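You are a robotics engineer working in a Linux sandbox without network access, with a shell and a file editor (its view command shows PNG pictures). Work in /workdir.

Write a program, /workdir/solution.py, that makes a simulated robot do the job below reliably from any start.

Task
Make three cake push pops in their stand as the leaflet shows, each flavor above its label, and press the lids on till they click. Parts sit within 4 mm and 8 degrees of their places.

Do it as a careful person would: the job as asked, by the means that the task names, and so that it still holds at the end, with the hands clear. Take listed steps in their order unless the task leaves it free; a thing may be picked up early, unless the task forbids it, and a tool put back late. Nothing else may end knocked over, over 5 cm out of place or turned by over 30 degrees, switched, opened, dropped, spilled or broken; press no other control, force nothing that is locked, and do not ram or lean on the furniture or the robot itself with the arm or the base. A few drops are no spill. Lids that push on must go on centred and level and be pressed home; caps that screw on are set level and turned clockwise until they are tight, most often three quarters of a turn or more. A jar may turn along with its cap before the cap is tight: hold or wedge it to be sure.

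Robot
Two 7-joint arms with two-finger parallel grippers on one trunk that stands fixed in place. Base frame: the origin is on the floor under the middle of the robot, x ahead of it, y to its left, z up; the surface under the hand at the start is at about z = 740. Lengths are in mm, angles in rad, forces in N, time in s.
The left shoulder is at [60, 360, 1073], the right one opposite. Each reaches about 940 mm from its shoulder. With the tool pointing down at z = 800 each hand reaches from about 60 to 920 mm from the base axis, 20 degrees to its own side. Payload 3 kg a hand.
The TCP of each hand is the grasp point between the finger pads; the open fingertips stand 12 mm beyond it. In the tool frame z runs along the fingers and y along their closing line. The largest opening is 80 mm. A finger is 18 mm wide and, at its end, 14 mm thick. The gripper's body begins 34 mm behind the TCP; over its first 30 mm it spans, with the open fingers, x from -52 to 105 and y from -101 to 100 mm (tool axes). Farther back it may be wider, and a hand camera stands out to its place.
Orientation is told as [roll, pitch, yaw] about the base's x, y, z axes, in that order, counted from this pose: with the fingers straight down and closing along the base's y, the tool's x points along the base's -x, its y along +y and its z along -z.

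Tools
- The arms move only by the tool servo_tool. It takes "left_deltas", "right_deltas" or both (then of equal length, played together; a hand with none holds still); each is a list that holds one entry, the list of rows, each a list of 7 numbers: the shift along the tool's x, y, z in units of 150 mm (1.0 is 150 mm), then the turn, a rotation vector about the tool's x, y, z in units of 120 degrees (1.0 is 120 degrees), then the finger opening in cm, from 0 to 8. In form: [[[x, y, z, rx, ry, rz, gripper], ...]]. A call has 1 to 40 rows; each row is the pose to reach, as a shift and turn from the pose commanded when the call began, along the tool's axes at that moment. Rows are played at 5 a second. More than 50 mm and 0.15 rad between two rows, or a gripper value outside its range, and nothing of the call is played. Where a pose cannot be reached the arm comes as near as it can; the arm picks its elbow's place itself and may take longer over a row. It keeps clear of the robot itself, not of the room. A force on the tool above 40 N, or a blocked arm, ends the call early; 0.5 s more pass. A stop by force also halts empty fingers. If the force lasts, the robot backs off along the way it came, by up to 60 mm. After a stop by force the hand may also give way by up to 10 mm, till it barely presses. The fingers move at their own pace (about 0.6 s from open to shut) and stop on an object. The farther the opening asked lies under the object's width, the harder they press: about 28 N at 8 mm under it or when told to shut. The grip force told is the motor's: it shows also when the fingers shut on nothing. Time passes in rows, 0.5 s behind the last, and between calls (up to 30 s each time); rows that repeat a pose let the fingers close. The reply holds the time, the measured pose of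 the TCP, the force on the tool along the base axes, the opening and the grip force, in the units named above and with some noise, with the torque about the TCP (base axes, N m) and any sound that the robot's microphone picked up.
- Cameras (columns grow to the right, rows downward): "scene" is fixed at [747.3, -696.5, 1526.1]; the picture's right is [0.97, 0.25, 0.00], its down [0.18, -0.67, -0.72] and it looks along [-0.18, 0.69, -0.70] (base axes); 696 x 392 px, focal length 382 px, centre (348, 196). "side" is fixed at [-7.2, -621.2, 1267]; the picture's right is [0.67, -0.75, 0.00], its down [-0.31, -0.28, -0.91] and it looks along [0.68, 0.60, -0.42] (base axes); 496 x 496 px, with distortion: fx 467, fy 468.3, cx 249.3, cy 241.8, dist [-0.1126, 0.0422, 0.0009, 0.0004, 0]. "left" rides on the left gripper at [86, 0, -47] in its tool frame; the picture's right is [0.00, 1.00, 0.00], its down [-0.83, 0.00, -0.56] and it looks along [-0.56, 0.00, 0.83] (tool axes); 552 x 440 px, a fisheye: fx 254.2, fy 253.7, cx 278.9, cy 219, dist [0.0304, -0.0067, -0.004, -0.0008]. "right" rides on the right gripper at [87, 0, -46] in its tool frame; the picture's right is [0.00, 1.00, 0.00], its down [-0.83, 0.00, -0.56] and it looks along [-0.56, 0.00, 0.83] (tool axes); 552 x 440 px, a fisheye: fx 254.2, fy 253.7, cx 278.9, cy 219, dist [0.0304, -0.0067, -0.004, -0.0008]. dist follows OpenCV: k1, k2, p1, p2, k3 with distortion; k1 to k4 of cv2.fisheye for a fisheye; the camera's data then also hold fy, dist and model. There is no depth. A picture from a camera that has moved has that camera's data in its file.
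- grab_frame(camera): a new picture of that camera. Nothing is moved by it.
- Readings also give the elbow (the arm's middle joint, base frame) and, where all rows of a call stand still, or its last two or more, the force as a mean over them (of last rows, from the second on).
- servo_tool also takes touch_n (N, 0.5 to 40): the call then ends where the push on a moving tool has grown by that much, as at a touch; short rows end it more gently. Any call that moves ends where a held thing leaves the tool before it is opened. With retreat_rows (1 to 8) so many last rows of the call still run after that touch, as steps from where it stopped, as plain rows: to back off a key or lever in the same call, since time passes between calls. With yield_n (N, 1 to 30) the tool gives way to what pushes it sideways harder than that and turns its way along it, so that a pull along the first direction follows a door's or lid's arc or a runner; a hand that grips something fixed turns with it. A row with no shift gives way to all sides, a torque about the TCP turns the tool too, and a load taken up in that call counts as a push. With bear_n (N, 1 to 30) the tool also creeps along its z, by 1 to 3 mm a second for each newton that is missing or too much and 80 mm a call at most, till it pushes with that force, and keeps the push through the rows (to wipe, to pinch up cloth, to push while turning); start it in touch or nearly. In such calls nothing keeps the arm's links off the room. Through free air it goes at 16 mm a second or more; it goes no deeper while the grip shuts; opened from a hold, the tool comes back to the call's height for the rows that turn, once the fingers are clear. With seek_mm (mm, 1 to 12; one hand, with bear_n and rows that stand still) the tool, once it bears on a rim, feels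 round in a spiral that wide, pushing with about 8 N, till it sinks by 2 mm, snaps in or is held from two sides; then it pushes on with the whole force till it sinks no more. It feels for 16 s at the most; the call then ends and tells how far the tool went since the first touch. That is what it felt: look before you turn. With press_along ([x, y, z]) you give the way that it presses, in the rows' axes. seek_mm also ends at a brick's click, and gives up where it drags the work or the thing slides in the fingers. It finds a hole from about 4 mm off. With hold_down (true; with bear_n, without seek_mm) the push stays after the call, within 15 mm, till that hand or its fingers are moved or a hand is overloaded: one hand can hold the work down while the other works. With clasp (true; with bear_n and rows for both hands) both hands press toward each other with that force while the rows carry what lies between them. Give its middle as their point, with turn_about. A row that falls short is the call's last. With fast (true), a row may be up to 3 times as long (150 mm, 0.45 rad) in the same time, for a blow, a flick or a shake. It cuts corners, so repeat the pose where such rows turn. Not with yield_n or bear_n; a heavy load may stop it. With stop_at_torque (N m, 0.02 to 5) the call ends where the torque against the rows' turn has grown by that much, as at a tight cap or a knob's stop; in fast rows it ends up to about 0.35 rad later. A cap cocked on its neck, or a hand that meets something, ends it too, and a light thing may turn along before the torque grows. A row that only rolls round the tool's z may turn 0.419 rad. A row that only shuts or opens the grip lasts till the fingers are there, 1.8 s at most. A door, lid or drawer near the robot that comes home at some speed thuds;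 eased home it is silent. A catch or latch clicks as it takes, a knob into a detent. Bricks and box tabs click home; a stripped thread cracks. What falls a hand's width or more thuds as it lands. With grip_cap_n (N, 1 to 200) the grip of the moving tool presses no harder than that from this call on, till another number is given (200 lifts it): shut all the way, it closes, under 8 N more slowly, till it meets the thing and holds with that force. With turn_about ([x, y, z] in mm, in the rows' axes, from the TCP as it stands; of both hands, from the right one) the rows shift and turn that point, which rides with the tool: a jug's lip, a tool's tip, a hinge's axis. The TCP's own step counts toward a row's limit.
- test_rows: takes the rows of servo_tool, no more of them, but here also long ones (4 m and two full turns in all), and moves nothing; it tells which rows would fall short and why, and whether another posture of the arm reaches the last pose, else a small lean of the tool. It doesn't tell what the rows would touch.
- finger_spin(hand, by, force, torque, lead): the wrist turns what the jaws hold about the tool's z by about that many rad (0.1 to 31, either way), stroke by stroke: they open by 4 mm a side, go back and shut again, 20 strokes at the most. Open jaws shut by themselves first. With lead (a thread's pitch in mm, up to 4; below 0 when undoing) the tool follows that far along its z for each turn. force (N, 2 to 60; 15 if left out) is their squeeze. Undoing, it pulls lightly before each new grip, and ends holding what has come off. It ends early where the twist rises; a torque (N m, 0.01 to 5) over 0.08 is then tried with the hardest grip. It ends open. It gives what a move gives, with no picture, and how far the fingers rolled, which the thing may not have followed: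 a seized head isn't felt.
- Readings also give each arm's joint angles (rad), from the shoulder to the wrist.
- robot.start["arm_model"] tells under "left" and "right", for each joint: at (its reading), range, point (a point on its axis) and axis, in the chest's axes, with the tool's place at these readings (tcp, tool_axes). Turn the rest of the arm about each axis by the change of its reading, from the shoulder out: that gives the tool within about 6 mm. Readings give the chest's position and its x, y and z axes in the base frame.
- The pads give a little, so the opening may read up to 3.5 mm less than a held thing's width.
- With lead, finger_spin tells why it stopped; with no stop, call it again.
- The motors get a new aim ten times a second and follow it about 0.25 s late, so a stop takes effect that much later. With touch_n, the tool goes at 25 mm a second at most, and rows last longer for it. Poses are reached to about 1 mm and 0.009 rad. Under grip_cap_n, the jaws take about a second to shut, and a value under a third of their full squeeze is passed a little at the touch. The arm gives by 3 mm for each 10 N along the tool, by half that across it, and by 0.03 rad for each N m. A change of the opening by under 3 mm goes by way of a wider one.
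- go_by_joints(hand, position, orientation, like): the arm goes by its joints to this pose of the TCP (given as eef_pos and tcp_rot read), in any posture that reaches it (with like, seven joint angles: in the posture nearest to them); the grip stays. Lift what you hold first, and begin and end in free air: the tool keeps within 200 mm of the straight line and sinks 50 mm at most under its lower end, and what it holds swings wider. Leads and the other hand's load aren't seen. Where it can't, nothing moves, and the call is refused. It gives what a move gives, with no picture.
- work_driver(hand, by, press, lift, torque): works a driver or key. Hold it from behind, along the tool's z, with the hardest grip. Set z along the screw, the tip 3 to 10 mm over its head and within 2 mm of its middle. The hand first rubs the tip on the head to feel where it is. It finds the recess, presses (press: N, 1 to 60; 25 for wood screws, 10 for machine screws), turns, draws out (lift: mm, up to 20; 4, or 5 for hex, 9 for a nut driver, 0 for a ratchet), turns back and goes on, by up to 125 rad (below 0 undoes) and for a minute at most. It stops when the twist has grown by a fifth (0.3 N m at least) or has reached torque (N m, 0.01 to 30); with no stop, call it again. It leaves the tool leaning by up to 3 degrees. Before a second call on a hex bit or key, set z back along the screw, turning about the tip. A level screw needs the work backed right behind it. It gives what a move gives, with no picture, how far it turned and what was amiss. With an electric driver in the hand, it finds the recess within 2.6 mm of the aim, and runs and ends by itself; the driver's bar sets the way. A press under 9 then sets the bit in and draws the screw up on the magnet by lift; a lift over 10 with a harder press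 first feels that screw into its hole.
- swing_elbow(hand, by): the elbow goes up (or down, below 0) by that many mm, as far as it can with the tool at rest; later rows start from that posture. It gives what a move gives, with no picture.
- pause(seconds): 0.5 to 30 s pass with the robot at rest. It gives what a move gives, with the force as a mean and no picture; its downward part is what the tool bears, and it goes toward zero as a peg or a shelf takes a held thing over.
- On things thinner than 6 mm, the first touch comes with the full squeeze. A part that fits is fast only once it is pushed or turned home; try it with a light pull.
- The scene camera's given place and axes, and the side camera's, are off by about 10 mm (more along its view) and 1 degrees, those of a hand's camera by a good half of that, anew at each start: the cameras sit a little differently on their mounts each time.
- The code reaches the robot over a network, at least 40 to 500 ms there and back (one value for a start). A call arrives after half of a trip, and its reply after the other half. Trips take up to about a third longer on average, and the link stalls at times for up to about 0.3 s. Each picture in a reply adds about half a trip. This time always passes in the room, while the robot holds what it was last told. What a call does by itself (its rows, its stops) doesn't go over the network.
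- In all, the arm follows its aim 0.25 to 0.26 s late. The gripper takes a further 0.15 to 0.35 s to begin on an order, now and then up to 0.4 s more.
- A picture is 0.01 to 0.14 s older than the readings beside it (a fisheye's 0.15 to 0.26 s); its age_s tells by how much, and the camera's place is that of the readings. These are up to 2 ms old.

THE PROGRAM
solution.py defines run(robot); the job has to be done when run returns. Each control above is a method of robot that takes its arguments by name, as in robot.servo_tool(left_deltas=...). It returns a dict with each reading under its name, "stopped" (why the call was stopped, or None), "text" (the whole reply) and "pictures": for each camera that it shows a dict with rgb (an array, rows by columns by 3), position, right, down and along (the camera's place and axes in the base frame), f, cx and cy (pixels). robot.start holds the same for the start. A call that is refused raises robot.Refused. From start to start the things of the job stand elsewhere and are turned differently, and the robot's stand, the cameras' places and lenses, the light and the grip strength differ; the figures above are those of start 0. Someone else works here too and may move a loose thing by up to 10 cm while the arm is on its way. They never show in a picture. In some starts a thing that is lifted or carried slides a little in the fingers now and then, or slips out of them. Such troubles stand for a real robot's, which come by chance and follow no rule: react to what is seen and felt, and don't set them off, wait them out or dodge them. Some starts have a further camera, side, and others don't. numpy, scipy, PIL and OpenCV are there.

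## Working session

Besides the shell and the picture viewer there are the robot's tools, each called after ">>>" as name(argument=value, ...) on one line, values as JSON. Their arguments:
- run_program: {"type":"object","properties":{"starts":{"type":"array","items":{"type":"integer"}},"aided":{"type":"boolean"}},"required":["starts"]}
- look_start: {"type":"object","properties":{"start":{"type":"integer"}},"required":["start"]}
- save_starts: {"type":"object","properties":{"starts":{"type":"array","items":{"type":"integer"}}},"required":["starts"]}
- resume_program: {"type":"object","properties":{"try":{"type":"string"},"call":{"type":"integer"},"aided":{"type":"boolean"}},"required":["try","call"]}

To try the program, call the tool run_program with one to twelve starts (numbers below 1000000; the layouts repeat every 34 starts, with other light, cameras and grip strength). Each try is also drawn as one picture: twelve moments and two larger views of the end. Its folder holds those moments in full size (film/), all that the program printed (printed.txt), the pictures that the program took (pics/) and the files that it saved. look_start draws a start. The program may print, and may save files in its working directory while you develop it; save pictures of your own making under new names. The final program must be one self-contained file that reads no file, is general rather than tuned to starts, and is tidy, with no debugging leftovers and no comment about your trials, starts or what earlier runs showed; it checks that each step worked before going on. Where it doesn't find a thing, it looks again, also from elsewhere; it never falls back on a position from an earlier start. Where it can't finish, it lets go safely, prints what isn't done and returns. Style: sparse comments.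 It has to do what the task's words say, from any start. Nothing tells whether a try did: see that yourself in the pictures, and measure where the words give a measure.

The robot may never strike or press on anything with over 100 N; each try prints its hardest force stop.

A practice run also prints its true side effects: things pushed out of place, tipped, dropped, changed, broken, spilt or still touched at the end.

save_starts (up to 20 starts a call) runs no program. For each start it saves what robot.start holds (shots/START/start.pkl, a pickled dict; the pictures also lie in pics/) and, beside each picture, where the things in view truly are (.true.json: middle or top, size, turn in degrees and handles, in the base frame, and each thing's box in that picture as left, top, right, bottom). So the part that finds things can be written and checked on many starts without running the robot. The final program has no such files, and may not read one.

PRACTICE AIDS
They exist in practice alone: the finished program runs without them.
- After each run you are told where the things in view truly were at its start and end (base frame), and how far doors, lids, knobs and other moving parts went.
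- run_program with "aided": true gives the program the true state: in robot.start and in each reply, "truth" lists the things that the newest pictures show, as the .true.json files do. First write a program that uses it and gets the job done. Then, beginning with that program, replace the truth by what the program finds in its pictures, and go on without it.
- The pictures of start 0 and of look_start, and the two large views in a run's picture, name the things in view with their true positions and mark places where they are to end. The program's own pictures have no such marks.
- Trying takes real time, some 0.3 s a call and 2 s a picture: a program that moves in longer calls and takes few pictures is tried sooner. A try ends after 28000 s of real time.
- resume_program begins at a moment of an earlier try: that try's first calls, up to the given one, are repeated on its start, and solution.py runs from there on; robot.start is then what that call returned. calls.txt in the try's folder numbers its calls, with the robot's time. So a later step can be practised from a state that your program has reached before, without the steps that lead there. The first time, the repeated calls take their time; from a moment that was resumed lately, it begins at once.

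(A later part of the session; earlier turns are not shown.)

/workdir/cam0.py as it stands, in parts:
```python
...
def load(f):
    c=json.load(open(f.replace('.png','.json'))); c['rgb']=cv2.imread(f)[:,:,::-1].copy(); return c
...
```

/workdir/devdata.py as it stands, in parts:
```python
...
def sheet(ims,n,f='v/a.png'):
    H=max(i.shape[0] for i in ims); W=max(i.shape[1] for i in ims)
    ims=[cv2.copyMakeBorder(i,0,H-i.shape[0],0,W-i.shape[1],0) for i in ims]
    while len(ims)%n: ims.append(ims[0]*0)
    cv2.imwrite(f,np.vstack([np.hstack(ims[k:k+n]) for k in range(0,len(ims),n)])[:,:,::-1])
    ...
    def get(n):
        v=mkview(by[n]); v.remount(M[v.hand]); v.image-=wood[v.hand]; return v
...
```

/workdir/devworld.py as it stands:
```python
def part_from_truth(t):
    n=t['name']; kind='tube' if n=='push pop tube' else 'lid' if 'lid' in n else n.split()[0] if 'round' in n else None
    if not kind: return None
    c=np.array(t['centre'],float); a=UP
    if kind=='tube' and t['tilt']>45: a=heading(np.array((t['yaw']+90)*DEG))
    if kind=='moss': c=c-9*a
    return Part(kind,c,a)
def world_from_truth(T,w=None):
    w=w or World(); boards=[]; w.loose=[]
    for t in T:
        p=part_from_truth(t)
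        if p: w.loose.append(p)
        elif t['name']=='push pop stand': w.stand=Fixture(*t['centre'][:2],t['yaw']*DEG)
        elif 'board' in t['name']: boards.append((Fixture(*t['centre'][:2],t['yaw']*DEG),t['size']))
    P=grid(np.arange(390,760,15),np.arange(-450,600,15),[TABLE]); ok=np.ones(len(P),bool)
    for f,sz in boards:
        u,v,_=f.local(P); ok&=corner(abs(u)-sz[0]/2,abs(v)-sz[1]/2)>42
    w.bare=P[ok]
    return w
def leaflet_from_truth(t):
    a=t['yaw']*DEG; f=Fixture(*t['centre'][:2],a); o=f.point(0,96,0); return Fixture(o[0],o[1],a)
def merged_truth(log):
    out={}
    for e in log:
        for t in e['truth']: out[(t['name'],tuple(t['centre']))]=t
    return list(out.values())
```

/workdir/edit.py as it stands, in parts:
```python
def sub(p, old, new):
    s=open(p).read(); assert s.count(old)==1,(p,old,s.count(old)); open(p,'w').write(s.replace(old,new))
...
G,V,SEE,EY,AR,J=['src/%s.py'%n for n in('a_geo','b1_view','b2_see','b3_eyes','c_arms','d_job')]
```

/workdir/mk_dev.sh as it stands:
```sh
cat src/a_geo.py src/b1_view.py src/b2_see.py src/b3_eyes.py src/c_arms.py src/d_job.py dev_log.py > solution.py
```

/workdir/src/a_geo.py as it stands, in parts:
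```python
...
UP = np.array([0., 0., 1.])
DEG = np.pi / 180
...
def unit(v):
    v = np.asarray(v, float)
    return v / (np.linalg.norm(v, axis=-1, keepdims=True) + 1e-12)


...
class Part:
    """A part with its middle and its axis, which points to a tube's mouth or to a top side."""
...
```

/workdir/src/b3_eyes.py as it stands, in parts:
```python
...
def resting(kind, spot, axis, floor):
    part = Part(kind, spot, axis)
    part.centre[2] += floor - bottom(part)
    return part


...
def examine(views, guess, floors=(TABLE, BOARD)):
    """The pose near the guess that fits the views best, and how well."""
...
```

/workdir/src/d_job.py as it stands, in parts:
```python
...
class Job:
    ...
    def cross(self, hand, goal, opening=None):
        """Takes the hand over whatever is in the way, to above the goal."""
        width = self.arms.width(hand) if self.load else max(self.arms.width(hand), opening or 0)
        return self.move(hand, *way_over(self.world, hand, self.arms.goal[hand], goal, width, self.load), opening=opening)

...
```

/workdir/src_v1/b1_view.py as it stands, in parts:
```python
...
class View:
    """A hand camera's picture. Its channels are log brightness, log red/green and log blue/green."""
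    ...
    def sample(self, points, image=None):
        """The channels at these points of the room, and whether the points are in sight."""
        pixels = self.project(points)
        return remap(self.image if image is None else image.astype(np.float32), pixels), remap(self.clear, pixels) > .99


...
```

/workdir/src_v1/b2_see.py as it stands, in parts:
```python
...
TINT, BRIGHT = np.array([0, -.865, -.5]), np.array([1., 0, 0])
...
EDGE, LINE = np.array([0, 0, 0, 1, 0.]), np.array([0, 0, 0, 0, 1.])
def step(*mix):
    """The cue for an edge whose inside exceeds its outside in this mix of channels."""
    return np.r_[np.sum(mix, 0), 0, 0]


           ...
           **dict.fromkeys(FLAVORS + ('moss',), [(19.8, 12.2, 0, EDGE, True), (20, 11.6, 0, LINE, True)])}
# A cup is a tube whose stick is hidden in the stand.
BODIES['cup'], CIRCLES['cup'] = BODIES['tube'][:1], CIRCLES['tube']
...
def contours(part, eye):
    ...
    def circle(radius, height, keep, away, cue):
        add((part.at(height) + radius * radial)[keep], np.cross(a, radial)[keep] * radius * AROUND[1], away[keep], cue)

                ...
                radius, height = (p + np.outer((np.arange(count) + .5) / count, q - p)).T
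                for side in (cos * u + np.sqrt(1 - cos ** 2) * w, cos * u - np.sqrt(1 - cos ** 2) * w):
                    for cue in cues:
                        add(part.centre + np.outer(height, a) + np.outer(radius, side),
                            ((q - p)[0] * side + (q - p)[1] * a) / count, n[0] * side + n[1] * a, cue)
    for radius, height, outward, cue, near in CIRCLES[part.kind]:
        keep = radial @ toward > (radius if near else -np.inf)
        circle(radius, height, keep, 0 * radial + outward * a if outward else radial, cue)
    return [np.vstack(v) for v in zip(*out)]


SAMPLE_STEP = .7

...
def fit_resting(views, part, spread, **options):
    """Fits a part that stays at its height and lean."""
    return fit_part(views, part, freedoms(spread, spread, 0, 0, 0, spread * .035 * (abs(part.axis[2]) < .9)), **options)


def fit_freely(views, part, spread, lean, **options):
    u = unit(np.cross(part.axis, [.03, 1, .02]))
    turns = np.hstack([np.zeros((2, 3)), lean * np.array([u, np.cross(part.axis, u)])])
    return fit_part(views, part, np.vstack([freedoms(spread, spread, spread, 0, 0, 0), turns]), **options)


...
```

```bash
cd /workdir && cat src/d_job.py; cat dev_log.py dev_drop.py edit.py
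```

```text
# ---------------------------------------------------------------- the job

SURVEY = ((600, 450, 1020, 15, 0), (640, 230, 1040, 0, 50), (700, 150, 1000, 15, -20),
          (560, 250, 980, -10, -80), (620, -30, 1040, 10, -40), (480, 100, 1000, 15, 20))
LAYERS = ('tube', 'flavor round', 'moss round', 'lid')
HOVER = {'tube': 884, 'lid': 906, **dict.fromkeys(FLAVORS + ('moss',), 912)}


def mirrored(hand, pose):
    return np.array(pose) * [1, SIDE[hand], 1, DEG, SIDE[hand] * DEG]


class Job:
    def __init__(self, robot):
        self.arms, self.world = Arms(robot), World()
        self.eyes = Eyes(self.arms, self.world)
        self.active = None
        self.load = self.taken_from = None
        self.last_seen = {}
        self.stand_in_doubt = False

    # Getting about

    def move(self, hand, *way, **options):
        """A move that may end early, as at a touch; tells why if it did."""
        stopped = self.arms.go(hand, *way, **options)
        if self.load and not self.gripping(hand, self.load.kind):
            kind, self.load = self.load.kind, None
            self.last_seen[kind] = self.arms.frame(hand)[0]
            raise Slipped('a %s slipped out of the fingers' % kind)
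        return stopped

    def gripping(self, hand, kind):
        return -9 < self.arms.width(hand) - 2 * SHAPE[kind][0][0] < 4

    def cross(self, hand, goal, opening=None):
        """Takes the hand over whatever is in the way, to above the goal."""
        width = self.arms.width(hand) if self.load else max(self.arms.width(hand), opening or 0)
        return self.move(hand, *way_over(self.world, hand, self.arms.goal[hand], goal, width, self.load), opening=opening)

    def travel(self, hand, goal, opening=None):
        if self.active not in (None, hand):
            self.park(self.active)
        self.active = hand
        goal = unwound(hand, goal)
        for attempt in range(3):
            stopped = self.cross(hand, goal, opening)
            if not stopped and self.arms.twisted(hand):
                self.arms.raise_elbow(hand)
            if not stopped and (attempt or not self.arms.twisted(hand)):
                stopped = self.move(hand, goal, rest=3)
                if not stopped:
                    return
            note('untangle', stopped, self.arms.off_posture(hand))
            if stopped and stopped != OUT_OF_REACH:
                self.move(hand, shifted(self.arms.goal[hand], UP * 40))
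            self.park(hand)
            self.active = hand
        raise Blocked('the way was blocked')

    def park(self, hand):
        """Takes the arm aside, where it also has room to go back to its usual posture."""
        arms, parked = self.arms, unwound(hand, mirrored(hand, PARKED))
        if self.cross(hand, parked) or self.move(hand, parked):
            pose = arms.goal[hand]
            reach = (pose[:3] - SHOULDER[hand]) * [1, 1, 0]
            drawn = shifted(pose, unit(reach) * 480 - reach + UP * (parked[2] - pose[2]))
            self.move(hand, np.r_[pose[:2], max(pose[2], 945), pose[3:]], drawn)
        if arms.goal[hand][2] > LEAFLET_TOP + 50 and (arms.off_posture(hand).max() > .3
                                                      or np.linalg.norm(arms.goal[hand] - parked) > 10):
            arms.by_joints(hand, parked)
        if np.linalg.norm((arms.goal[hand] - parked)[:3]) > 100:
            raise Trouble('an arm is stuck')
        self.active = None

    def views_from(self, hand, pose, tag):
        """The view from this pose in a list, which is empty where no hand gets there."""
        if hand:
            with contextlib.suppress(Blocked):
                self.travel(hand, pose, 80)
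                return [self.eyes.look(hand, tag)]
        return []

    def survey(self):
        arms, views = self.arms, []
        for shift in ((0, 0, 0), (-50, 30, 30)):
            arms.go('left', mirrored('left', PARKED))
            for hand in ('right', 'left'):
                for pose in SURVEY:
                    arms.go(hand, shifted(mirrored(hand, pose), shift), rest=3)
                    views.append(self.eyes.look(hand, 'survey'))
                if hand == 'right':
                    arms.go(hand, mirrored(hand, PARKED))
            if self.eyes.survey(views):
                self.active = 'left'
                return views
        raise Trouble('the stand or the leaflet was not found')

    def read_labels(self, views):
        """Reads the labels, and where the views don't show them goes to look at both faces of the stand."""
        looks = [(side, along) for along in (0, -60, 60) for side in (-1, 1)]
        while True:
            labels = read_labels(views, self.world.stand)
            if labels:
                return labels
            if not looks:
                raise Trouble('the labels could not be read')
            views += self.views_from(*facing_pose(self.world, *looks.pop(0)), 'labels')

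    def check_stand(self):
        views = []
        for spot in self.world.stand.point(np.array([-110, 0, 110]), np.array([30, 90, 30]), TABLE):
            views += self.views_from(*overlook(self.world, spot, 1015), 'stand')
        if not (views and self.eyes.find_stand_again(views)):
            raise Trouble('the stand is not to be seen')
        self.stand_in_doubt = False

    def search(self, kind):
        """Looks for a missing part: where it was last seen, round the stand, then all over the table."""
        world = self.world
        start = np.r_[self.last_seen.get(kind, world.hole(1))[:2], TABLE]
        around = world.stand.point(*np.array([(-70, 100), (70, 100), (-70, -100), (70, -100), (-190, 0), (190, 0)]).T, TABLE)
        spots = np.vstack([around, grid([400, 600, 800], np.arange(-440, 700, 220), [TABLE])])
        views = []
        for spot in [start, *sorted(spots, key=lambda p: np.linalg.norm((p - start)[:2]))]:
            fresh = self.views_from(*overlook(world, spot), 'search')
            views += fresh
            if fresh and self.eyes.add(views[-3:], kind, spot):
                return
        raise Trouble('a %s is nowhere to be seen' % kind)

    def find_missing(self, kind):
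        while len(self.world.of_kind(kind)) + sum(kind in filled for filled in self.world.filled) < COUNT[kind]:
            self.search(kind)

    # Taking up and laying down

    def take(self, hand, part, pose, leeway):
        """Grasps and lifts the part, after two closer looks; False if that has to be planned anew."""
        arms, world = self.arms, self.world
        _, opening, squeeze = GRASP[part.kind]
        self.last_seen[part.kind] = part.centre
        self.travel(hand, shifted(unwound(hand, pose), UP * 105), opening)
        pose = shifted(arms.goal[hand], -UP * 105)
        for closer in (False, True):
            if closer and self.move(hand, shifted(pose, UP * 46), step=25, rest=3):
                return False
            before = Part(part.kind, part.centre, part.axis)
            if not self.eyes.find_again(part, self.eyes.look(hand, 'pick')):
                return False
            turned = abs(part.axis @ before.axis) if part.kind in FLAVORS else part.axis @ before.axis
            if np.linalg.norm(part.centre - before.centre) > 15 or turned < np.cos(leeway):
                return False
            along = (pose[:3] - before.centre) @ before.axis
            pose = shifted(pose, part.at(along * np.sign(part.axis @ before.axis)) - before.at(along))
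            if part.lying:
                pose[4] += wrap(2 * (part.azimuth - before.azimuth)) / 2
            pose[2] += min(rise_needed(world, pose[None], opening)[0], 3)
            if strain(world, hand, pose[None], opening, part, least=1)[0] > 3 * BLOCKED:
                note('no room')
                return False
        part.views = []
        aim = shifted(pose, np.clip(arms.miss(hand), -3, 3))
        self.move(hand, shifted(aim, UP * 40), aim, step=12, touch_n=4)
        if arms.frame(hand)[0][2] > pose[2] + 5:
            note('touched', arms.frame(hand)[0] - pose[:3])
            self.move(hand, shifted(arms.goal[hand], UP * 60))
            return False
        self.move(hand, opening=0, rest=11, grip_cap_n=squeeze)
        if not self.gripping(hand, part.kind):
            note('width', arms.width(hand))
            self.let_go(hand, opening)
            return False
        world.loose.remove(part)
        if part.centre[2] < DECK:
            self.taken_from = part.centre, pose[4]
        load = part.held(*arms.frame(hand))
        facing = -1 if part.kind in FLAVORS and load.axis[2] > 0 else 1
        self.load = Part(part.kind, load.centre * [1, 0, 1], load.axis * [facing, 0, facing])
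        self.move(hand, shifted(arms.goal[hand], UP * 60), step=20)
        return True

    def let_go(self, hand, opening, back=0):
        self.load = None
        self.move(hand, opening=opening, rest=6)
        pose = self.arms.goal[hand]
        pose = shifted(pose, -back * tool_axes(pose)[:, 2])
        self.move(hand, pose, shifted(pose, UP * 65), step=20, rest=3)

    def lay_down(self, hand, slot):
        world = self.world
        spot, yaw = resting_place(world, hand, self.load, slot)
        if spot is None:
            spot, yaw = self.taken_from
        self.travel(hand, shifted(laying_pose(world, self.load, spot, yaw)[1], UP * 50))
        self.load = self.eyes.in_hand(self.eyes.look(hand, 'relay'), self.load) or self.load
        part, pose = laying_pose(world, self.load, spot, self.arms.goal[hand][4])
        self.move(hand, shifted(pose, UP * 20), rest=0)
        self.move(hand, shifted(pose, -UP * 1.5), step=5, touch_n=2)
        world.loose.append(part)
        self.let_go(hand, GRASP[part.kind][1])

    # Seating

    def line_up(self, hand, slot, offset):
        """Brings the held part upright over its place; False if it sits too badly in the fingers."""
        arms, kind, target = self.arms, self.load.kind, None
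        low = SHAPE[kind][-1 if kind == 'tube' else 0][1]
        for attempt in range(7):
            view = self.eyes.look(hand, 'align')
            load = self.eyes.in_hand(view, self.load)
            if not load:
                return False
            self.load = load
            if abs(held_slant(load)) > RELEASE[kind][1] + 7 * DEG or abs(load.axis[1]) > .11:
                return False
            part, pose = load.placed(*arms.frame(hand)), arms.goal[hand].copy()
            seen = self.eyes.target(view, slot, load)
            target = target if seen is None else seen
            if target is None and attempt:
                self.stand_in_doubt = True
                return False
            if target is None:
                self.move(hand, shifted(pose, 10 * UP - 30 * heading(pose[4])), step=15, rest=3)
                continue
            error = target + offset + UP * (HOVER[kind] + low - target[2]) - part.at(low)
            lean = np.arcsin(part.axis @ heading(pose[4]))
            note('error', error, lean)
            if np.linalg.norm(error[:2]) < .6 and abs(error[2]) < 3 and abs(lean) < 1.5 * DEG:
                break
            pose[:3] += error + tool_axes(pose) @ load.at(low)
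            pose[3] -= lean if abs(lean) > DEG else 0
            pose[:3] -= tool_axes(pose) @ load.at(low)
            self.move(hand, pose, step=10, rest=3)
            if np.linalg.norm(error[:2]) < 1.3 and abs(error[2]) < 4 and abs(lean) < 3 * DEG:
                break
        return True

    def lower(self, hand, slot):
        """Takes the held part down into its place; False if it doesn't go."""
        arms, world, kind = self.arms, self.world, self.load.kind
        steepest = RELEASE[kind][1]
        poses, cost = seat_poses(world, hand, kind, slot, np.clip(held_slant(self.load), -steepest, steepest))
        yaw = poses[np.argmin(cost + .15 * abs(unwound(hand, poses)[:, 4] - arms.goal[hand][4])), 4]
        self.travel(hand, pose_for(self.load, world.hole(slot, HOVER[kind] + 4), 0, yaw))
        for ahead, aside in ((0, 0), (0, 0), (1.5, 0), (-1.5, 0), (0, 1.5), (0, -1.5)):
            if not self.line_up(hand, slot, ahead * heading(yaw) + aside * heading(yaw + np.pi / 2)):
                return False
            hover = arms.goal[hand]
            drop = self.load.placed(*arms.frame(hand)).centre[2] - RELEASE[kind][0]
            if kind not in ('tube', 'lid'):
                drop = min(drop, hand_points(hover[None], 40)[0, :2 * len(FINGER), 2].min() - MOUTH - 2)
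            clicks = arms.clicks
            self.move(hand, shifted(hover, -UP * drop), step=5, touch_n=5 if kind == 'lid' else 3)
            short = arms.frame(hand)[0][2] - (hover[2] - drop)
            note('short', kind, short)
            if short < {'tube': 25, 'lid': 7}.get(kind, 5) or (kind == 'lid' and arms.clicks > clicks):
                return True
            self.move(hand, hover, step=15)
        return False

    def push(self, slot, depth, force):
        """Pushes down on the middle of the tube with shut fingers; gives the height that their tips reached."""
        arms = self.arms
        hand, pose = pushing_pose(self.world, slot, depth, self.active, arms.goal[self.active][4])
        if not hand:
            raise Trouble('a tube is out of reach from above')
        self.travel(hand, shifted(pose, UP * (MOUTH + 52 - depth)), 0)
        above = arms.goal[hand]
        self.move(hand, np.r_[pose[:3], above[3:]], step=5, touch_n=force)
        tips = depth + arms.frame(hand)[0][2] - pose[2]
        note('pushed', tips, arms.read[hand + '_force'], arms.clicks)
        self.move(hand, shifted(above, UP * 10), rest=3)
        self.move(hand, opening=70, rest=5)
        return tips

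    def inspect(self, slot, kind):
        """Whether the part is in its place, and if not the part as it sits on the tube's mouth; looks twice."""
        views = [self.eyes.look(self.active, 'placed')]
        if self.eyes.seated(views[0], slot, kind):
            return True, None
        yaw = self.arms.goal[self.active][4]
        views += self.views_from(*overlook(self.world, self.world.hole(slot, MOUTH), avoid=yaw), 'placed')
        if self.eyes.seated(views[-1], slot, kind):
            return True, None
        return False, self.eyes.perched(views, slot, kind)

    def settle(self, slot, kind):
        """Sees to it that a tube or a round that was let go is home; False if it has to be taken again."""
        for attempt in range(3):
            seated, part = self.inspect(slot, kind)
            if seated:
                return True
            if not part or part.axis[2] < .7 or attempt == 2:
                break
            self.push(slot, MOUTH - 10 + 12 * (kind == 'moss'), 4)
        self.world.loose += [part] if part else []
        return False

    def press(self, slot, clicks):
        """Presses a lid home; False if it has to be taken again. One that has clicked stays on."""
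        for attempt in range(3):
            if self.arms.clicks == clicks:
                seated, part = self.inspect(slot, 'lid')
                if not seated:
                    self.world.loose += [part] if part else []
                    return False
            tips = self.push(slot, MOUTH + 3, 10 + 8 * attempt)
            if self.arms.clicks > clicks or (attempt == 2 and abs(tips - SEAT['lid'] - 11) < 1.6):
                return True
        raise Trouble('a lid does not click')

    def seat(self, hand, slot):
        kind, clicks = self.load.kind, self.arms.clicks
        try:
            if not self.lower(hand, slot):
                note('regrasp')
                self.lay_down(hand, slot)
                return False
            self.let_go(hand, 2 * SHAPE[kind][0][0] + 11, 25 if kind == 'tube' else 0)
            self.last_seen[kind] = self.world.hole(slot)
        except Slipped:
            if np.linalg.norm((self.arms.goal[hand][:3] - self.world.hole(slot))[:2]) > 120:
                raise
            note('slipped over the place')
            self.let_go(hand, 70)
        return self.press(slot, clicks) if kind == 'lid' else self.settle(slot, kind)

    def fill(self, slot, kind):
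        world, relays = self.world, 0
        for attempt in range(14):
            if self.stand_in_doubt:
                self.check_stand()
            self.find_missing(kind)
            parts = [part for part in world.of_kind(kind) if part.centre[2] > DECK] or world.of_kind(kind)
            (cost, hand, pose), part = min(((direct_grasp(world, p, slot), p) for p in parts), key=lambda o: o[0][0])
            direct = cost < (10 if relays < 1 else BLOCKED)
            if not direct:
                (cost, hand, pose), part = min(((relay_grasp(world, p), p) for p in parts), key=lambda o: o[0][0])
            note('plan', kind, slot, direct, cost, hand, pose)
            if cost > 3 * BLOCKED:
                raise Trouble('a %s is out of reach' % kind)
            try:
                if not self.take(hand, part, pose, (7 if attempt < 3 else 16) * DEG):
                    note('not taken')
                elif not direct:
                    self.lay_down(hand, slot)
                    relays += 1
                elif self.seat(hand, slot):
                    world.filled[slot].append(kind)
                    return
            except Slipped:
                note('slipped')
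                self.let_go(hand, 80)
        raise Trouble('no %s could be seated' % kind)

    def clear_the_way(self):
        """Moves the parts that the standing tubes would shut in."""
        world = self.world
        for part in sorted(world.loose, key=lambda p: world.stand_distance(p.centre[None])[0]):
            if world.stand_distance(part.centre[None])[0] > 130:
                break
            for _ in range(3):
                now, hand, pose = relay_grasp(world, part)
                world.filled = [['tube'] for _ in range(3)]
                later = relay_grasp(world, part)[0]
                world.filled = [[], [], []]
                if later < max(8, now + 3) or now > 3 * BLOCKED or part not in world.loose:
                    break
                note('clear', part.kind, now, later)
                try:
                    if self.take(hand, part, pose, 10 * DEG):
                        self.lay_down(hand, 1)
                        break
                except Slipped:
                    self.let_go(hand, 80)
                self.find_missing(part.kind)

    def make(self):
        world = self.world
        labels = self.read_labels(self.survey())
        for kind in GRASP:
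            self.find_missing(kind)
        self.clear_the_way()
        order = sorted(range(3), key=lambda slot: -np.linalg.norm(world.hole(slot) - SHOULDER['left']))
        for kinds in (['tube'] * 3, labels, ['moss'] * 3, ['lid'] * 3):
            for slot in order:
                self.fill(slot, kinds[slot])

    def put_down(self):
        if self.load:
            self.lay_down(self.active, 1)

    def withdraw(self):
        if self.active:
            self.park(self.active)


def run(robot):
    job = Job(robot)
    for stage in (job.make, job.put_down, job.withdraw):
        try:
            stage()
        except (Trouble, robot.Refused) as trouble:
            print('Stopped:', trouble)
    for number, filled in enumerate(job.world.filled, 1):
        if len(filled) < len(LAYERS):
            print('Not done: push pop %d lacks its %s' % (number, ', '.join(LAYERS[len(filled):])))


import pickle, traceback
LOG = []
def plain(a):
    if isinstance(a, (list, tuple)): return [plain(b) for b in a]
    if isinstance(a, (Part, Fixture)): return {k: v for k, v in vars(a).items() if k != 'views'}
    return a.copy() if isinstance(a, np.ndarray) else a
def note(*a): LOG.append(dict(type='note', what=plain(a)))
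def mark(tag, view): LOG[-1].update(tag=tag, frame=view.frame, width=view.opening)
class Spy:
    def __init__(s, r): s.r, s.start, s.Refused = r, r.start, r.Refused; s.n = 0
    def __getattr__(s, name):
        def call(**kw):
            r = getattr(s.r, name)(**kw); s.n += 1
            e = dict(type=name, n=s.n, opts={k: v for k, v in kw.items() if 'deltas' not in k}, truth=r.get('truth'),
                     reply={k: v for k, v in r.items() if k not in ('pictures', 'truth')})
            e['hand'] = kw.get('hand') or kw.get('camera') or ('left' if 'left_deltas' in kw else 'right')
            if name == 'grab_frame':
                p = dict(r['pictures'][kw['camera']]); p['png'] = cv2.imencode('.png', p.pop('rgb'))[1]; e['pic'] = p
            LOG.append(e); return r
        return call
real_run = run
def run(robot):
    try: real_run(Spy(robot))
    except Exception: print(traceback.format_exc()[-900:])
    finally: pickle.dump(LOG, open('log.pkl', 'wb'))


RNG = np.random.default_rng()
DROPS = dict(left=6, near=.025, far=.003)
old_init, old_play = Job.__init__, Arms.play
def drop_init(self, robot):
    old_init(self, robot); self.arms.job = self; self.arms.dropped = {}
Job.__init__ = drop_init
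def drop_play(self, hand, poses, **options):
    job = self.job
    if job.load and not options and DROPS['left'] and self.dropped.get(job.load.kind, 0) < (1 if job.load.kind in FLAVORS else 2):
        flat = poses[:, :3] * [1, 1, 0] + UP * DECK
        p = np.where(job.world.stand_distance(flat) < 25, DROPS['near'], DROPS['far']) * (poses[:, 2] > 830)
        p *= np.r_[0, np.linalg.norm(np.diff(poses[:, :3], axis=0), axis=1) > 3]
        hit = np.flatnonzero(RNG.random(len(p)) < p)
        if len(hit):
            k = hit[0]; DROPS['left'] -= 1; self.dropped[job.load.kind] = self.dropped.get(job.load.kind, 0) + 1
            poses = np.vstack([poses[:k + 1], poses[[k, k, k]]])[:40]
            position, axes = self.aim[hand]
            turns = Rotation.from_matrix(axes.T @ tool_axes(poses)).as_rotvec()
            wide = np.where(np.arange(len(poses)) >= k - 2, min(self.width(hand) + 20, 80) / 10, 0)
            rows = np.column_stack([(poses[:, :3] - position) @ axes / 150, turns / (120 * DEG), wide])
            self.call('servo_tool', **{hand + '_deltas': [rows.tolist()]})
            self.opening[hand] = wide[-1] * 10
            self.sync(hand)
            note('drop', job.load.kind, self.goal[hand][:3])
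            return 'dropped'
    return old_play(self, hand, poses, **options)
Arms.play = drop_play
old_lower = Job.lower
def tumble(self, hand, slot):
    kind = self.load.kind
    if kind != 'tube' and DROPS['tumbles'] and RNG.random() < .4 and self.arms.dropped.get(kind, 0) < (1 if kind in FLAVORS else 2):
        DROPS['tumbles'] -= 1; self.arms.dropped[kind] = self.arms.dropped.get(kind, 0) + 1
        poses, cost = seat_poses(self.world, hand, kind, slot, np.clip(held_slant(self.load), -.25, .25))
        self.travel(hand, shifted(poses[cost.argmin()], UP * RNG.uniform(35, 60) + RNG.uniform(18, 38) * heading(RNG.uniform(0, 7))))
        note('drop', kind, self.arms.goal[hand][:3])
        self.move(hand, opening=80, rest=5)
    return old_lower(self, hand, slot)
Job.lower = tumble
DROPS.update(left=1, tumbles=5)
def sub(p, old, new):
    s=open(p).read(); assert s.count(old)==1,(p,old,s.count(old)); open(p,'w').write(s.replace(old,new))
def between(p, a, b, new):
    s=open(p).read(); i=s.index(a); j=s.index(b,i) if b else len(s); open(p,'w').write(s[:i]+new+s[j:])
G,V,SEE,EY,AR,J=['src/%s.py'%n for n in('a_geo','b1_view','b2_see','b3_eyes','c_arms','d_job')]
```

```bash
cd /workdir && sh mk_dev.sh && cat t_flip.py devdata.py ev.py seg.py pic.py && ls && ls runs 2>/dev/null | tail -30
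```

```text
exec(open('devdata.py').read())
import sys
data=[]
for d in sorted(glob.glob('runs/020_*'))+['runs/017_start1','runs/017_start31','runs/017_start29','runs/019_start8']:
    get,L=run_views(d); w=world_of(d); w.loose=[]; w.filled=[['tube']]*3; E=Eyes(None,w); seen={}
    for e in L:
        if e.get('tag') in('pick','search') and e['n']>200:
            for t in e['truth']:
                if 'lid' in t['name'] and t['centre'][2]<790 and np.linalg.norm(np.array(t['centre'])-e['frame'][0])<(130 if e['tag']=='pick' else 280):
                    key=(tuple(t['centre']),e['tag'],int(e['frame'][0][2]//40))
                    if key in seen: continue
                    v=E.of_table([get(e['n'])])[0]
                    if v.sample(np.array([t['centre']],float))[1][0]: seen[key]=1; data.append((d[5:],v,t))
pickle.dump([(d,{k:x for k,x in vars(v).items()},t) for d,v,t in data],open('v/lids.pkl','wb'))
fl=[x for x in data if x[2]['tilt']>150]; print(len(data),len(fl))
ims=[]
for d,v,t in fl[:12]:
    c=np.array(t['centre'],float); p,q=fit_resting([v],Part('lid',c,-UP),3); e,qe=examine([v],Part('lid',c))
    ims.append(crop(v,c,[p],r=45,s=3.5,txt='%s %d q%.2f other %.2f'%(d[9:],v.n,q,qe)))
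sheet(ims,4)
import pickle,glob,os,sys,time
for f in ('src/a_geo.py','src/b1_view.py','src/b2_see.py','src/b3_eyes.py','devworld.py'):
    if os.path.exists(f): exec(compile(open(f).read(),f,'exec'))
np.set_printoptions(precision=2,suppress=True,linewidth=200)
def note(*a): pass
def mkview(e):
    p=dict(e['pic']); p['rgb']=cv2.imdecode(p['png'],1)
    fr=e['frame'] if 'frame' in e else (e['pose'][:3],Rotation.from_euler('xyz',e['pose'][3:]).as_matrix()*[-1,1,-1])
    v=View(p,e['hand'],fr,e['width']); v.truth=e['truth']; v.tag=e['tag']; v.n=e.get('n'); return v
def pics(d,tags=None):
    return [e for e in pickle.load(open(d+'/log.pkl','rb')) if 'pic' in e and (not tags or e['tag'] in tags)]
def survey_of(d):
    es=pics(d,['survey'])[:12]; return [mkview(e) for e in es],merged_truth(es)
def sheet(ims,n,f='v/a.png'):
    H=max(i.shape[0] for i in ims); W=max(i.shape[1] for i in ims)
    ims=[cv2.copyMakeBorder(i,0,H-i.shape[0],0,W-i.shape[1],0) for i in ims]
    while len(ims)%n: ims.append(ims[0]*0)
    cv2.imwrite(f,np.vstack([np.hstack(ims[k:k+n]) for k in range(0,len(ims),n)])[:,:,::-1])
SURV=sorted(glob.glob('runs/008_*'))+[f'runs/011_start{s}' for s in (16,18,19,23,26,32)]
def calibrated(d,tags=('survey',)):
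    """views of a run with cached calibration and white balance"""
    M=pickle.load(open('v/mounts.pkl','rb')); es=pics(d); S=[mkview(e) for e in es[:12]]
    if d not in M: M[d]=calibrate(S); pickle.dump(M,open('v/mounts.pkl','wb'))
    for v in S: v.remount(M[d][v.hand])
    wood=wood_colors(S); V=[mkview(e) for e in es if e['tag'] in tags]
    for v in V: v.remount(M[d][v.hand]); v.image-=wood[v.hand]
    return V,merged_truth(es[:12])
def crop(v,c,things=(),r=48,s=4,txt='',edges=None,gain=1.25):
    d=unit(c-v.position); rt=unit(v.axes[0]-d*(v.axes[0]@d)); dn=np.cross(d,rt); D=np.linalg.norm(c-v.position)
    u,w=np.meshgrid(np.arange(-r,r,1/s),np.arange(-r,r,1/s)); px=v.project(c+u[...,None]*rt-w[...,None]*dn)
    im=np.clip(remap(v.rgb,px)*gain*(.75+.25*remap(v.clear,px)[...,None]),0,255).astype(np.uint8)
    for th,col in zip(things,[(255,0,0),(0,0,255),(255,255,0)]):
        for q in (edges or contours)(th,v.position)[0]-v.position:
            cv2.circle(im,(int(round((r+D*(q@rt)/(q@d))*s)),int(round((r-D*(q@dn)/(q@d))*s))),1,col,-1)
    cv2.putText(im,txt,(4,16),0,.5,(255,255,255),2); cv2.putText(im,txt,(4,16),0,.5,(0,0,0),1); return im
def nearest_truth(v,kind=None,c=None):
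    ps=[(p,t) for p,t in ((part_from_truth(t),t) for t in v.truth) if p and (not kind or p.kind==kind)]
    return min(ps,key=lambda p:np.linalg.norm(p[0].centre-(v.frame[0] if c is None else c)),default=(None,None))
FULL=['runs/010_start0','runs/010_start2']+sorted(glob.glob('runs/011_*'))
def world_of(d):
    L=pickle.load(open(d+'/log.pkl','rb')); s=[e['what'] for e in L if e['type']=='note' and e['what'][0]=='survey'][0]
    F=lambda f: Fixture(*f['centre'][:2],f['angle']); w=World(); w.stand,w.leaflet=F(s[1]),F(s[2]); w.boards=[(F(b),h) for b,h in s[3]]
    w.loose=[Part(p['kind'],p['centre'],p['axis']) for p in s[4]]; return w
def run_views(d):
    """views of a run of the real program, by call number, with the mounts it found"""
    L=pickle.load(open(d+'/log.pkl','rb')); m=[e['what'][1] for e in L if e['type']=='note' and e['what'][0]=='calibrated'][0]
    M=dict(zip(HANDS,m.reshape(2,6))); es=[e for e in L if 'pic' in e]; S=[mkview(e) for e in es[:12]]
    for v in S: v.remount(M[v.hand])
    wood=wood_colors(S); by={e['n']:e for e in es}
    def get(n):
        v=mkview(by[n]); v.remount(M[v.hand]); v.image-=wood[v.hand]; return v
    return get,L
"""one line of notable events per run, plus the true end state"""
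import pickle,sys,glob,numpy as np
np.set_printoptions(precision=0,suppress=True,linewidth=200)
A=np.array
for d in sys.argv[1:]:
    L=pickle.load(open(d+'/log.pkl','rb')); out=[]; kind=None; n=0; minq={}
    for idx,e in enumerate(L):
        if e['type']=='note':
            w=e['what']; k=w[0]
            if k=='plan': kind=w[1]; out.append('|'+kind[:2]+('' if w[3] else '>')+(str(int(w[4])) if w[4]>9 else ''))
            elif k in('clear','regrasp','slipped','slipped over the place','blocked','no room','not taken','by joints','untangle','stand moved'): out.append(k.replace('not taken','nt')+'#%d'%n)
            elif k in('touched','width'): out.append('%s%s#%d'%(k,np.round(w[1]),n))
            elif k=='again':
                if min(w[5],w[6])<.4: out.append('again(%.2f,%.2f)#%d'%(w[5],w[6],n))
                if w[1]!='tube' and w[4][2]<.99: out.append('tilt%.0f'%np.degrees(np.arccos(w[4][2])))
            elif k=='held':
                ang=np.degrees(np.arccos(min(1,w[3]@w[5]))); sh=np.linalg.norm(w[2]-w[4])
                if ang>3 or sh>3 or w[6]<(.36 if w[1]=='tube' else .45): out.append('held(%.0fmm,%.0fdeg,q%.2f)#%d'%(sh,ang,w[6],n))
            elif k=='target' and (w[3]<.4 or np.linalg.norm(w[1]-w[2])>3.5): out.append('target(%.0fmm,q%.2f)#%d'%(np.linalg.norm(w[1]-w[2]),w[3],n))
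            elif k=='seated' and (w[4]<.42 or np.linalg.norm(w[2])>3.2): out.append('seated(%s,q%.2f)#%d'%(w[2],w[4],n))
            elif k=='perched': out.append('perched(%s,q%.2f)#%d'%(w[2],w[4],n))
            elif k=='short' and abs(w[2])>2.5: out.append('short%.0f#%d'%(w[2],n))
            elif k=='drop':
                before=[t for f in L[:idx] for t in (f.get('truth') or []) if w[1] in t['name'] and 'board' not in t['name']]
                new=[t for f in L[idx:] for t in (f.get('truth') or []) if w[1] in t['name'] and 'board' not in t['name'] and all(np.linalg.norm(A(t['centre'])-b['centre'])>2.5 for b in before)]
                out.append('DROP#%d%s->%s'%(n,w[2],new and (A(new[0]['centre']),new[0]['tilt']) and '%s/%d'%(A(new[0]['centre']),new[0]['tilt'])))
            elif k=='elbow': out.append('elbow(%.1f>%.1f,%.0fmm)#%d'%(w[1][4:].max(),w[2][4:].max(),np.linalg.norm(w[3]),n))
            elif k=='pushed': out.append('p%.1f'%w[1])
        else:
            n=e['n']; r=e['reply']; s=r.get('stopped') or ''
            if e.get('tag')=='search': out.append('s')
            if e['type']=='servo_tool':
                if 'left the tool' in s: out.append('SLIP#%d@%s'%(n,r[e['hand']+'_eef_pos']))
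                elif s and 'as was asked' not in s: out.append('STOP#%d%s %s'%(n,r[e['hand']+'_eef_pos'],s[:60]))
                if 'snap' in r['text']: out.append('snap')
                if 'thud' in r['text']: out.append('thud')
    print(d[5:],' '.join(out).replace('. ',' ').replace('.]',']'))
"""seg.py RUN from to: calls and notes in a range"""
import pickle,sys,numpy as np
np.set_printoptions(precision=2,suppress=True,linewidth=220)
L=pickle.load(open(sys.argv[1]+'/log.pkl','rb')); n=0; a,b=map(int,sys.argv[2:4])
f=lambda x: '%.2f'%x if isinstance(x,(float,np.floating)) else str(x)
for e in L:
    n=e.get('n',n)
    if a<=n<=b:
        if e['type']=='note': print('    ',' '.join(f(x) for x in e['what'])[:200])
        else:
            r=e['reply']; h=e['hand']
            if e['type']=='grab_frame':
                t=[x for x in e['truth'] or [] if np.linalg.norm(np.array(x['centre'])-e['frame'][0])<130 and 'stand' not in x['name'] and 'board' not in x['name']]
                print(n,'look',e['tag'],[(x['name'].replace('push pop ','')[:5],[int(c) for c in x['centre']],x['tilt']) for x in t])
            else: print(n,h[0],r[h+'_eef_pos'],np.round(np.degrees(r[h+'_tcp_rot'][1:])),r[h+'_gripper_width'],r[h+'_gripper_force'],r[h+'_force'],(r['stopped'] or '')[:60],[l for l in r['text'].split('\n') if 'heard' in l] or '')
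"""pic.py RUN n1 n2 ... : the pictures at (or next after) these calls, with the fits noted after them"""
exec(open('devdata.py').read())
get,L=run_views(sys.argv[1]); ims=[]
for n in map(int,sys.argv[2:]):
    i=[i for i,e in enumerate(L) if 'pic' in e and e['n']>=n][0]; v=get(L[i]['n']); im=v.rgb.copy(); things=[]
    for e in L[i+1:]:
        if e['type']!='note': break
        w=e['what']
        if w[0]=='held': things.append(Part(w[1],w[4],w[5]).placed(*v.frame))
        if w[0]=='target': things.append(Part('cup' if w[1][2]>812 else 'hole',w[2]))
        if w[0] in('again',): things.append(Part(w[1],w[3],w[4]))
        if w[0]=='perched': things.append(Part(w[1],w[2],w[3]))
        if w[0]=='candidate': things.append(Part(w[1],w[5],w[6]))
    for t,c in zip(things,[(255,0,0),(0,0,255),(255,255,0),(0,255,255)]*3):
        for p in v.project(contours(t,v.position)[0]).round().astype(int): cv2.circle(im,tuple(map(int,p)),0,c,-1)
    cv2.putText(im,'%d %s'%(v.n,v.tag),(4,16),0,.5,(255,255,255),1); ims.append(im)
sheet(ims,3)
calls.py
cam0.py
dev_aided.py
dev_drop.py
dev_exp.py
dev_log.py
devdata.py
devworld.py
diag.py
e1.py
edit.py
ev.py
events.py
lib0.py
lib1.py
mk_aided.sh
mk_dev.sh
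pic.py
pics
rawpics.py
runs
seg.py
shots
showlog.py
slips.py
solution.py
src
src_v1
start0
t_al.py
t_cal.py
t_col.py
t_dbg.py
t_face.py
t_fit.py
t_flip.py
t_geom.py
t_hand.py
t_held.py
t_ik.py
t_lab.py
t_leaf.py
t_lid.py
t_mos.py
t_pick.py
t_plan.py
t_seat.py
t_shape.py
t_slips.py
t_sur.py
t_x.py
tr.py
up.py
v
015_start27
016_start25
017_start1
017_start2
017_start22
017_start27
017_start29
017_start3
017_start30
017_start31
017_start33
017_start59
018_start22
018_start25
018_start27
018_start3
018_start59
018_start93
019_start0
019_start10
019_start16
019_start4
019_start5
019_start8
020_start10
020_start18
020_start19
020_start23
020_start27
020_start32
```

View /workdir/v/a.png

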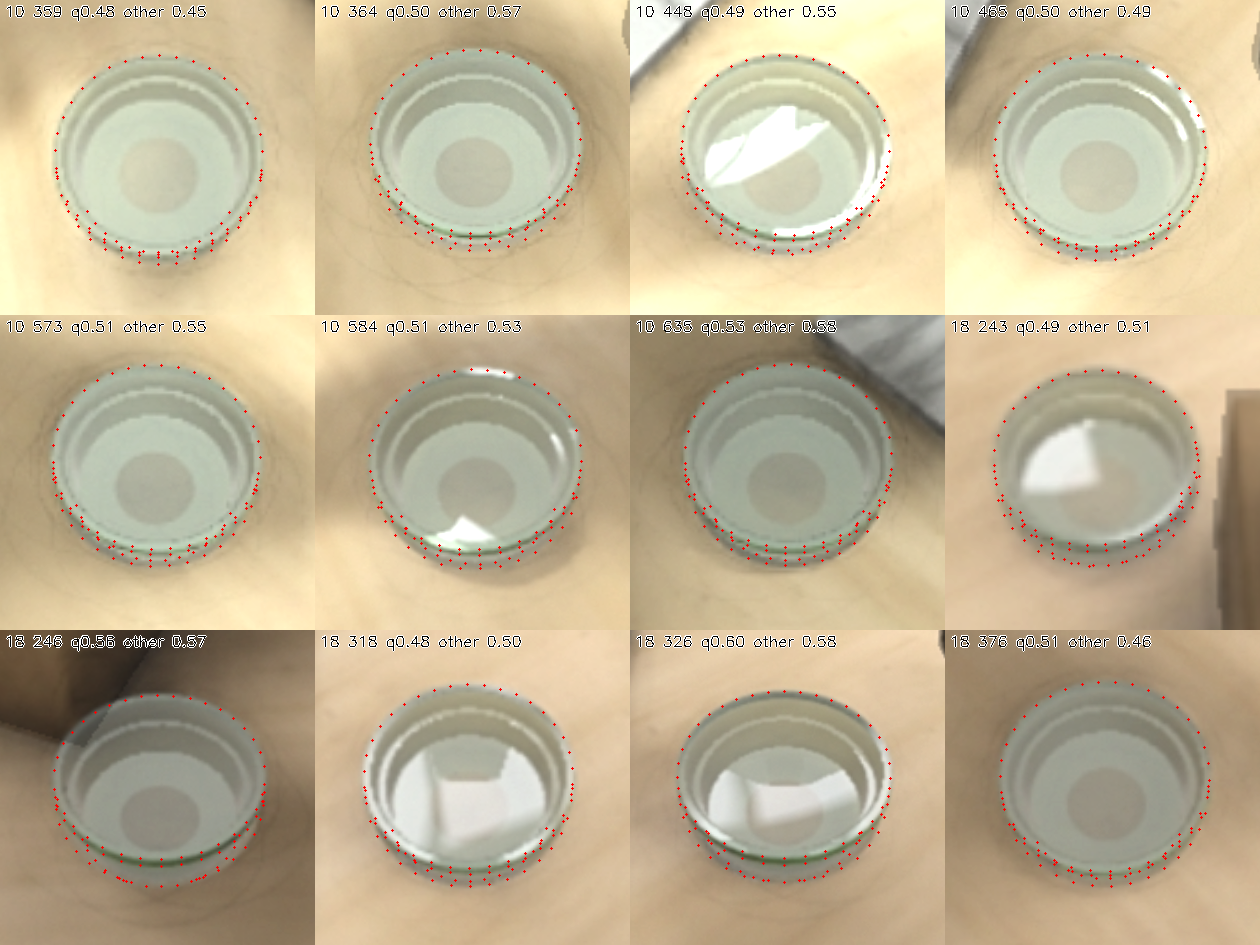

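```bash
cd /workdir && cat > t_flip2.py <<'E'
exec(open('devdata.py').read())
data=[]
for d,vv,t in pickle.load(open('v/lids.pkl','rb')):
    v=View.__new__(View); v.__dict__.update(vv); data.append((d,v,t))
fl=[x for x in data if x[2]['tilt']>150]
R=np.arange(6,30,.25); H=np.arange(-14,14,.25)
ims=[]
for sel in ('far','near'):
  acc=0
  for d,v,t in fl:
    p,q=fit_resting([v],Part('lid',np.array(t['centre'],float),-UP),3)
    a=p.axis; tw=v.position-p.centre; u=unit(tw-a*(tw@a)); w=np.cross(a,u)
    ang=np.linspace(80,280,40)*DEG if sel=='far' else np.linspace(-100,100,40)*DEG
    rad=np.outer(np.cos(ang),u)+np.outer(np.sin(ang),w)
    P=p.centre+H[:,None,None,None]*a+R[None,:,None,None]*rad
    c,ok=v.sample(P)
    acc=acc+np.median(c,2)
  acc/=len(fl)
  g=np.gradient(acc,axis=1)*4
  for ch,(m,s) in enumerate(((BRIGHT,1200),(TINT,5000))):
    im=np.clip(128+s*(g@m),0,255).astype(np.uint8); im=cv2.resize(im,None,fx=4,fy=4,interpolation=cv2.INTER_NEAREST)
    im=np.dstack([im]*3)
    for r in range(10,30,5): cv2.putText(im,str(r),(int((r-6)*16)-6,12),0,.4,(255,0,0),1); im[:,int((r-6)*16)+2]=(im[:,int((r-6)*16)+2]*.7)
    for h in range(-10,14,5): cv2.putText(im,str(h),(2,int((h+14)*16)+4),0,.4,(255,0,0),1); im[int((h+14)*16)+2]=im[int((h+14)*16)+2]*.7
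    ims.append(im)
sheet(ims,4)
E
OMP_NUM_THREADS=1 python t_flip2.py
```

```text
(no output)
```

View /workdir/v/a.png

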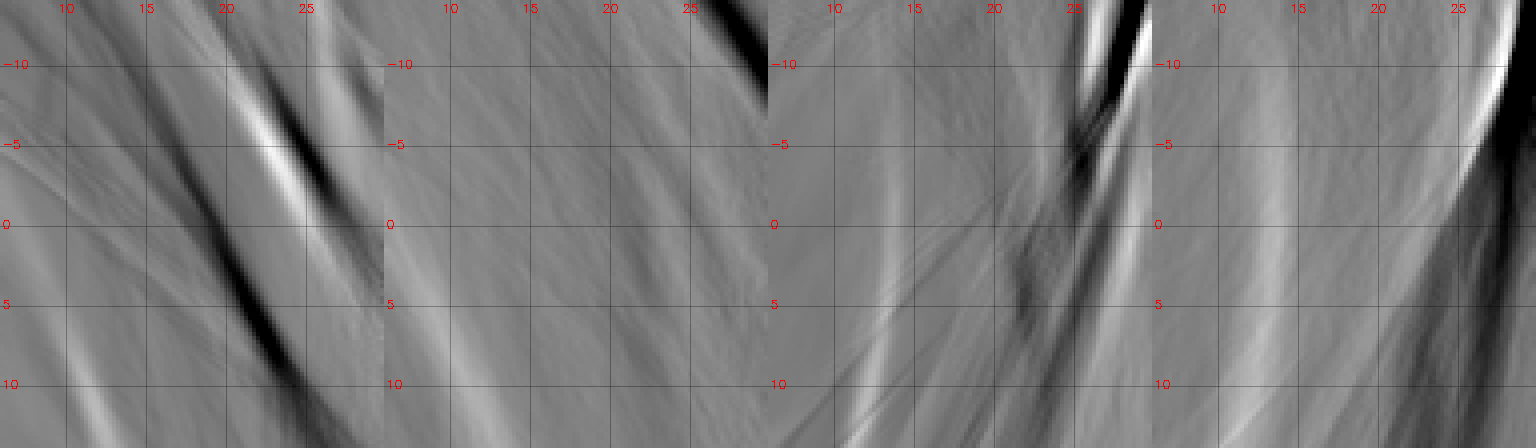

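```bash
cd /workdir && cat > e1.py <<'E'
exec(open('edit.py').read())
sub(SEE,"""# A cup is a tube""","""# Circles that show through a lid's open side: radius, height, cue.
INSIDE = {'lid': [(11.8, 11, step(TINT * -90, BRIGHT * -20)), (22.3, 7, step(BRIGHT * 20)), (24.3, -4, LINE)]}
# A cup is a tube""")
sub(SEE,"""    return [np.vstack(v) for v in zip(*out)]


SAMPLE_STEP""","""    for radius, height, cue in INSIDE.get(part.kind, ()) if toward @ a < -25 else ():
        share = (-12 - height) / (toward @ a - height)
        circle(radius, height, np.linalg.norm((1 - share) * radius * radial + share * (toward @ u) * u, axis=1) < 25, radial, cue)
    return [np.vstack(v) for v in zip(*out)]


SAMPLE_STEP""")
E
python e1.py; cat > t_flip3.py <<'E'
exec(open('devdata.py').read())
data=[]
for d,vv,t in pickle.load(open('v/lids.pkl','rb')):
    v=View.__new__(View); v.__dict__.update(vv); data.append((d,v,t))
rng=np.random.default_rng(1)
for d,v,t in sorted(data,key=lambda x:-x[2]['tilt']):
    c=np.array(t['centre'],float)+np.r_[rng.normal(size=2)*3,0]
    t0=time.time()
    p,q=fit_freely([v],fit_resting([v],resting('lid',c,-UP,744),7,rounds=2)[0],4,.1)
    e,qe=examine([v],Part('lid',c))
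    print(d,v.n,v.tag,t['tilt'],'flip %.2f (%.0f)'%(q,np.degrees(np.arccos(p.axis[2]))),'examine %.2f (%.0f)'%(qe,np.degrees(np.arccos(min(1,e.axis[2])))),'d%.0f'%np.linalg.norm(v.position-c))
E
OMP_NUM_THREADS=1 python t_flip3.py | awk '{print $3,$4,$6,$7,$9,$10,$11}' | column -c 200
```

```text
bash: column: command not found
```

```bash
cd /workdir && OMP_NUM_THREADS=1 python t_flip3.py | awk '{print $3,$4,$6,$7,$9,$10,$11}' | paste - - - -
```

```text
pick 180 0.54 (179) 0.45 (0) d216	pick 180 0.58 (179) 0.56 (19) d158	pick 180 0.57 (179) 0.54 (18) d203	pick 180 0.56 (179) 0.49 (8) d161
pick 180 0.57 (180) 0.54 (20) d197	pick 180 0.56 (180) 0.52 (17) d149	pick 180 0.58 (179) 0.57 (19) d196	search 180 0.52 (180) 0.51 (14) d303
pick 180 0.63 (180) 0.58 (17) d165	pick 180 0.54 (180) 0.50 (20) d177	pick 180 0.63 (180) 0.57 (17) d134	pick 180 0.55 (180) 0.46 (0) d174
pick 180 0.61 (180) 0.54 (17) d133	pick 180 0.55 (179) 0.55 (18) d176	pick 180 0.61 (180) 0.54 (17) d133	search 180 0.53 (180) 0.62 (0) d291
pick 180 0.54 (180) 0.53 (16) d162	pick 180 0.60 (179) 0.57 (15) d116	pick 180 0.53 (179) 0.44 (0) d177	pick 180 0.59 (180) 0.54 (18) d133
search 39 0.39 (177) 0.57 (21) d330	pick 15 0.33 (175) 0.48 (13) d173	pick 15 0.26 (179) 0.47 (14) d124	pick 12 0.37 (175) 0.53 (14) d178
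pick 12 0.37 (174) 0.58 (12) d129	search 12 0.36 (174) 0.51 (13) d290	pick 12 0.38 (177) 0.56 (13) d188	pick 12 0.37 (176) 0.62 (12) d137
pick 11 0.38 (176) 0.55 (13) d188	pick 11 0.34 (176) 0.62 (11) d138	pick 11 0.38 (177) 0.54 (13) d205	pick 11 0.39 (173) 0.60 (12) d148
search 11 0.40 (175) 0.58 (13) d309	pick 11 0.38 (178) 0.55 (12) d205	pick 11 0.38 (174) 0.59 (11) d148	pick 0 0.36 (171) 0.46 (0) d194
pick 0 0.38 (178) 0.56 (0) d142	pick 0 0.37 (173) 0.51 (12) d198	pick 0 0.34 (177) 0.55 (18) d146	pick 0 0.33 (176) 0.46 (0) d185
pick 0 0.36 (175) 0.52 (0) d137	pick 0 0.35 (177) 0.49 (0) d167	pick 0 0.37 (173) 0.55 (0) d118	pick 0 0.33 (178) 0.46 (0) d173
pick 0 0.37 (173) 0.59 (0) d127	pick 0 0.35 (178) 0.51 (0) d178	pick 0 0.37 (177) 0.58 (0) d129	pick 0 0.32 (175) 0.48 (0) d182
pick 0 0.36 (176) 0.53 (0) d128	pick 0 0.33 (175) 0.45 (0) d175	pick 0 0.28 (176) 0.49 (0) d123	pick 0 0.36 (171) 0.51 (0) d183
pick 0 0.33 (179) 0.50 (0) d132	pick 0 0.30 (177) 0.43 (0) d127	pick 0 0.34 (173) 0.46 (12) d191	pick 0 0.44 (176) 0.65 (0) d190
pick 0 0.33 (179) 0.52 (14) d184	search 0 0.35 (174) 0.50 (0) d295	search 0 0.37 (170) 0.52 (10) d282	pick 0 0.33 (179) 0.51 (15) d182
pick 0 0.36 (176) 0.57 (0) d138	pick 0 0.34 (175) 0.46 (0) d187	pick 0 0.35 (176) 0.52 (0) d139	pick 0 0.38 (173) 0.46 (0) d190
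pick 0 0.38 (175) 0.54 (0) d137	pick 0 0.36 (173) 0.49 (12) d175	pick 0 0.36 (177) 0.48 (0) d122	pick 0 0.26 (178) 0.46 (0) d181
pick 0 0.25 (178) 0.45 (0) d128	pick 0 0.34 (173) 0.47 (0) d188	pick 0 0.33 (177) 0.54 (0) d137	search 0 0.35 (176) 0.52 (0) d300
pick 0 0.35 (173) 0.47 (0) d189	pick 0 0.35 (178) 0.54 (0) d136	pick 0 0.33 (171) 0.49 (0) d185	pick 0 0.36 (178) 0.52 (0) d136
pick 0 0.29 (176) 0.55 (0) d149	pick 0 0.32 (172) 0.58 (0) d105	pick 0 0.34 (175) 0.50 (0) d187	pick 0 0.29 (175) 0.53 (0) d133
pick 0 0.37 (175) 0.53 (0) d195	pick 0 0.39 (177) 0.60 (0) d142	search 0 0.43 (176) 0.60 (0) d328	pick 0 0.37 (175) 0.53 (0) d209
pick 0 0.37 (177) 0.51 (0) d149			
```

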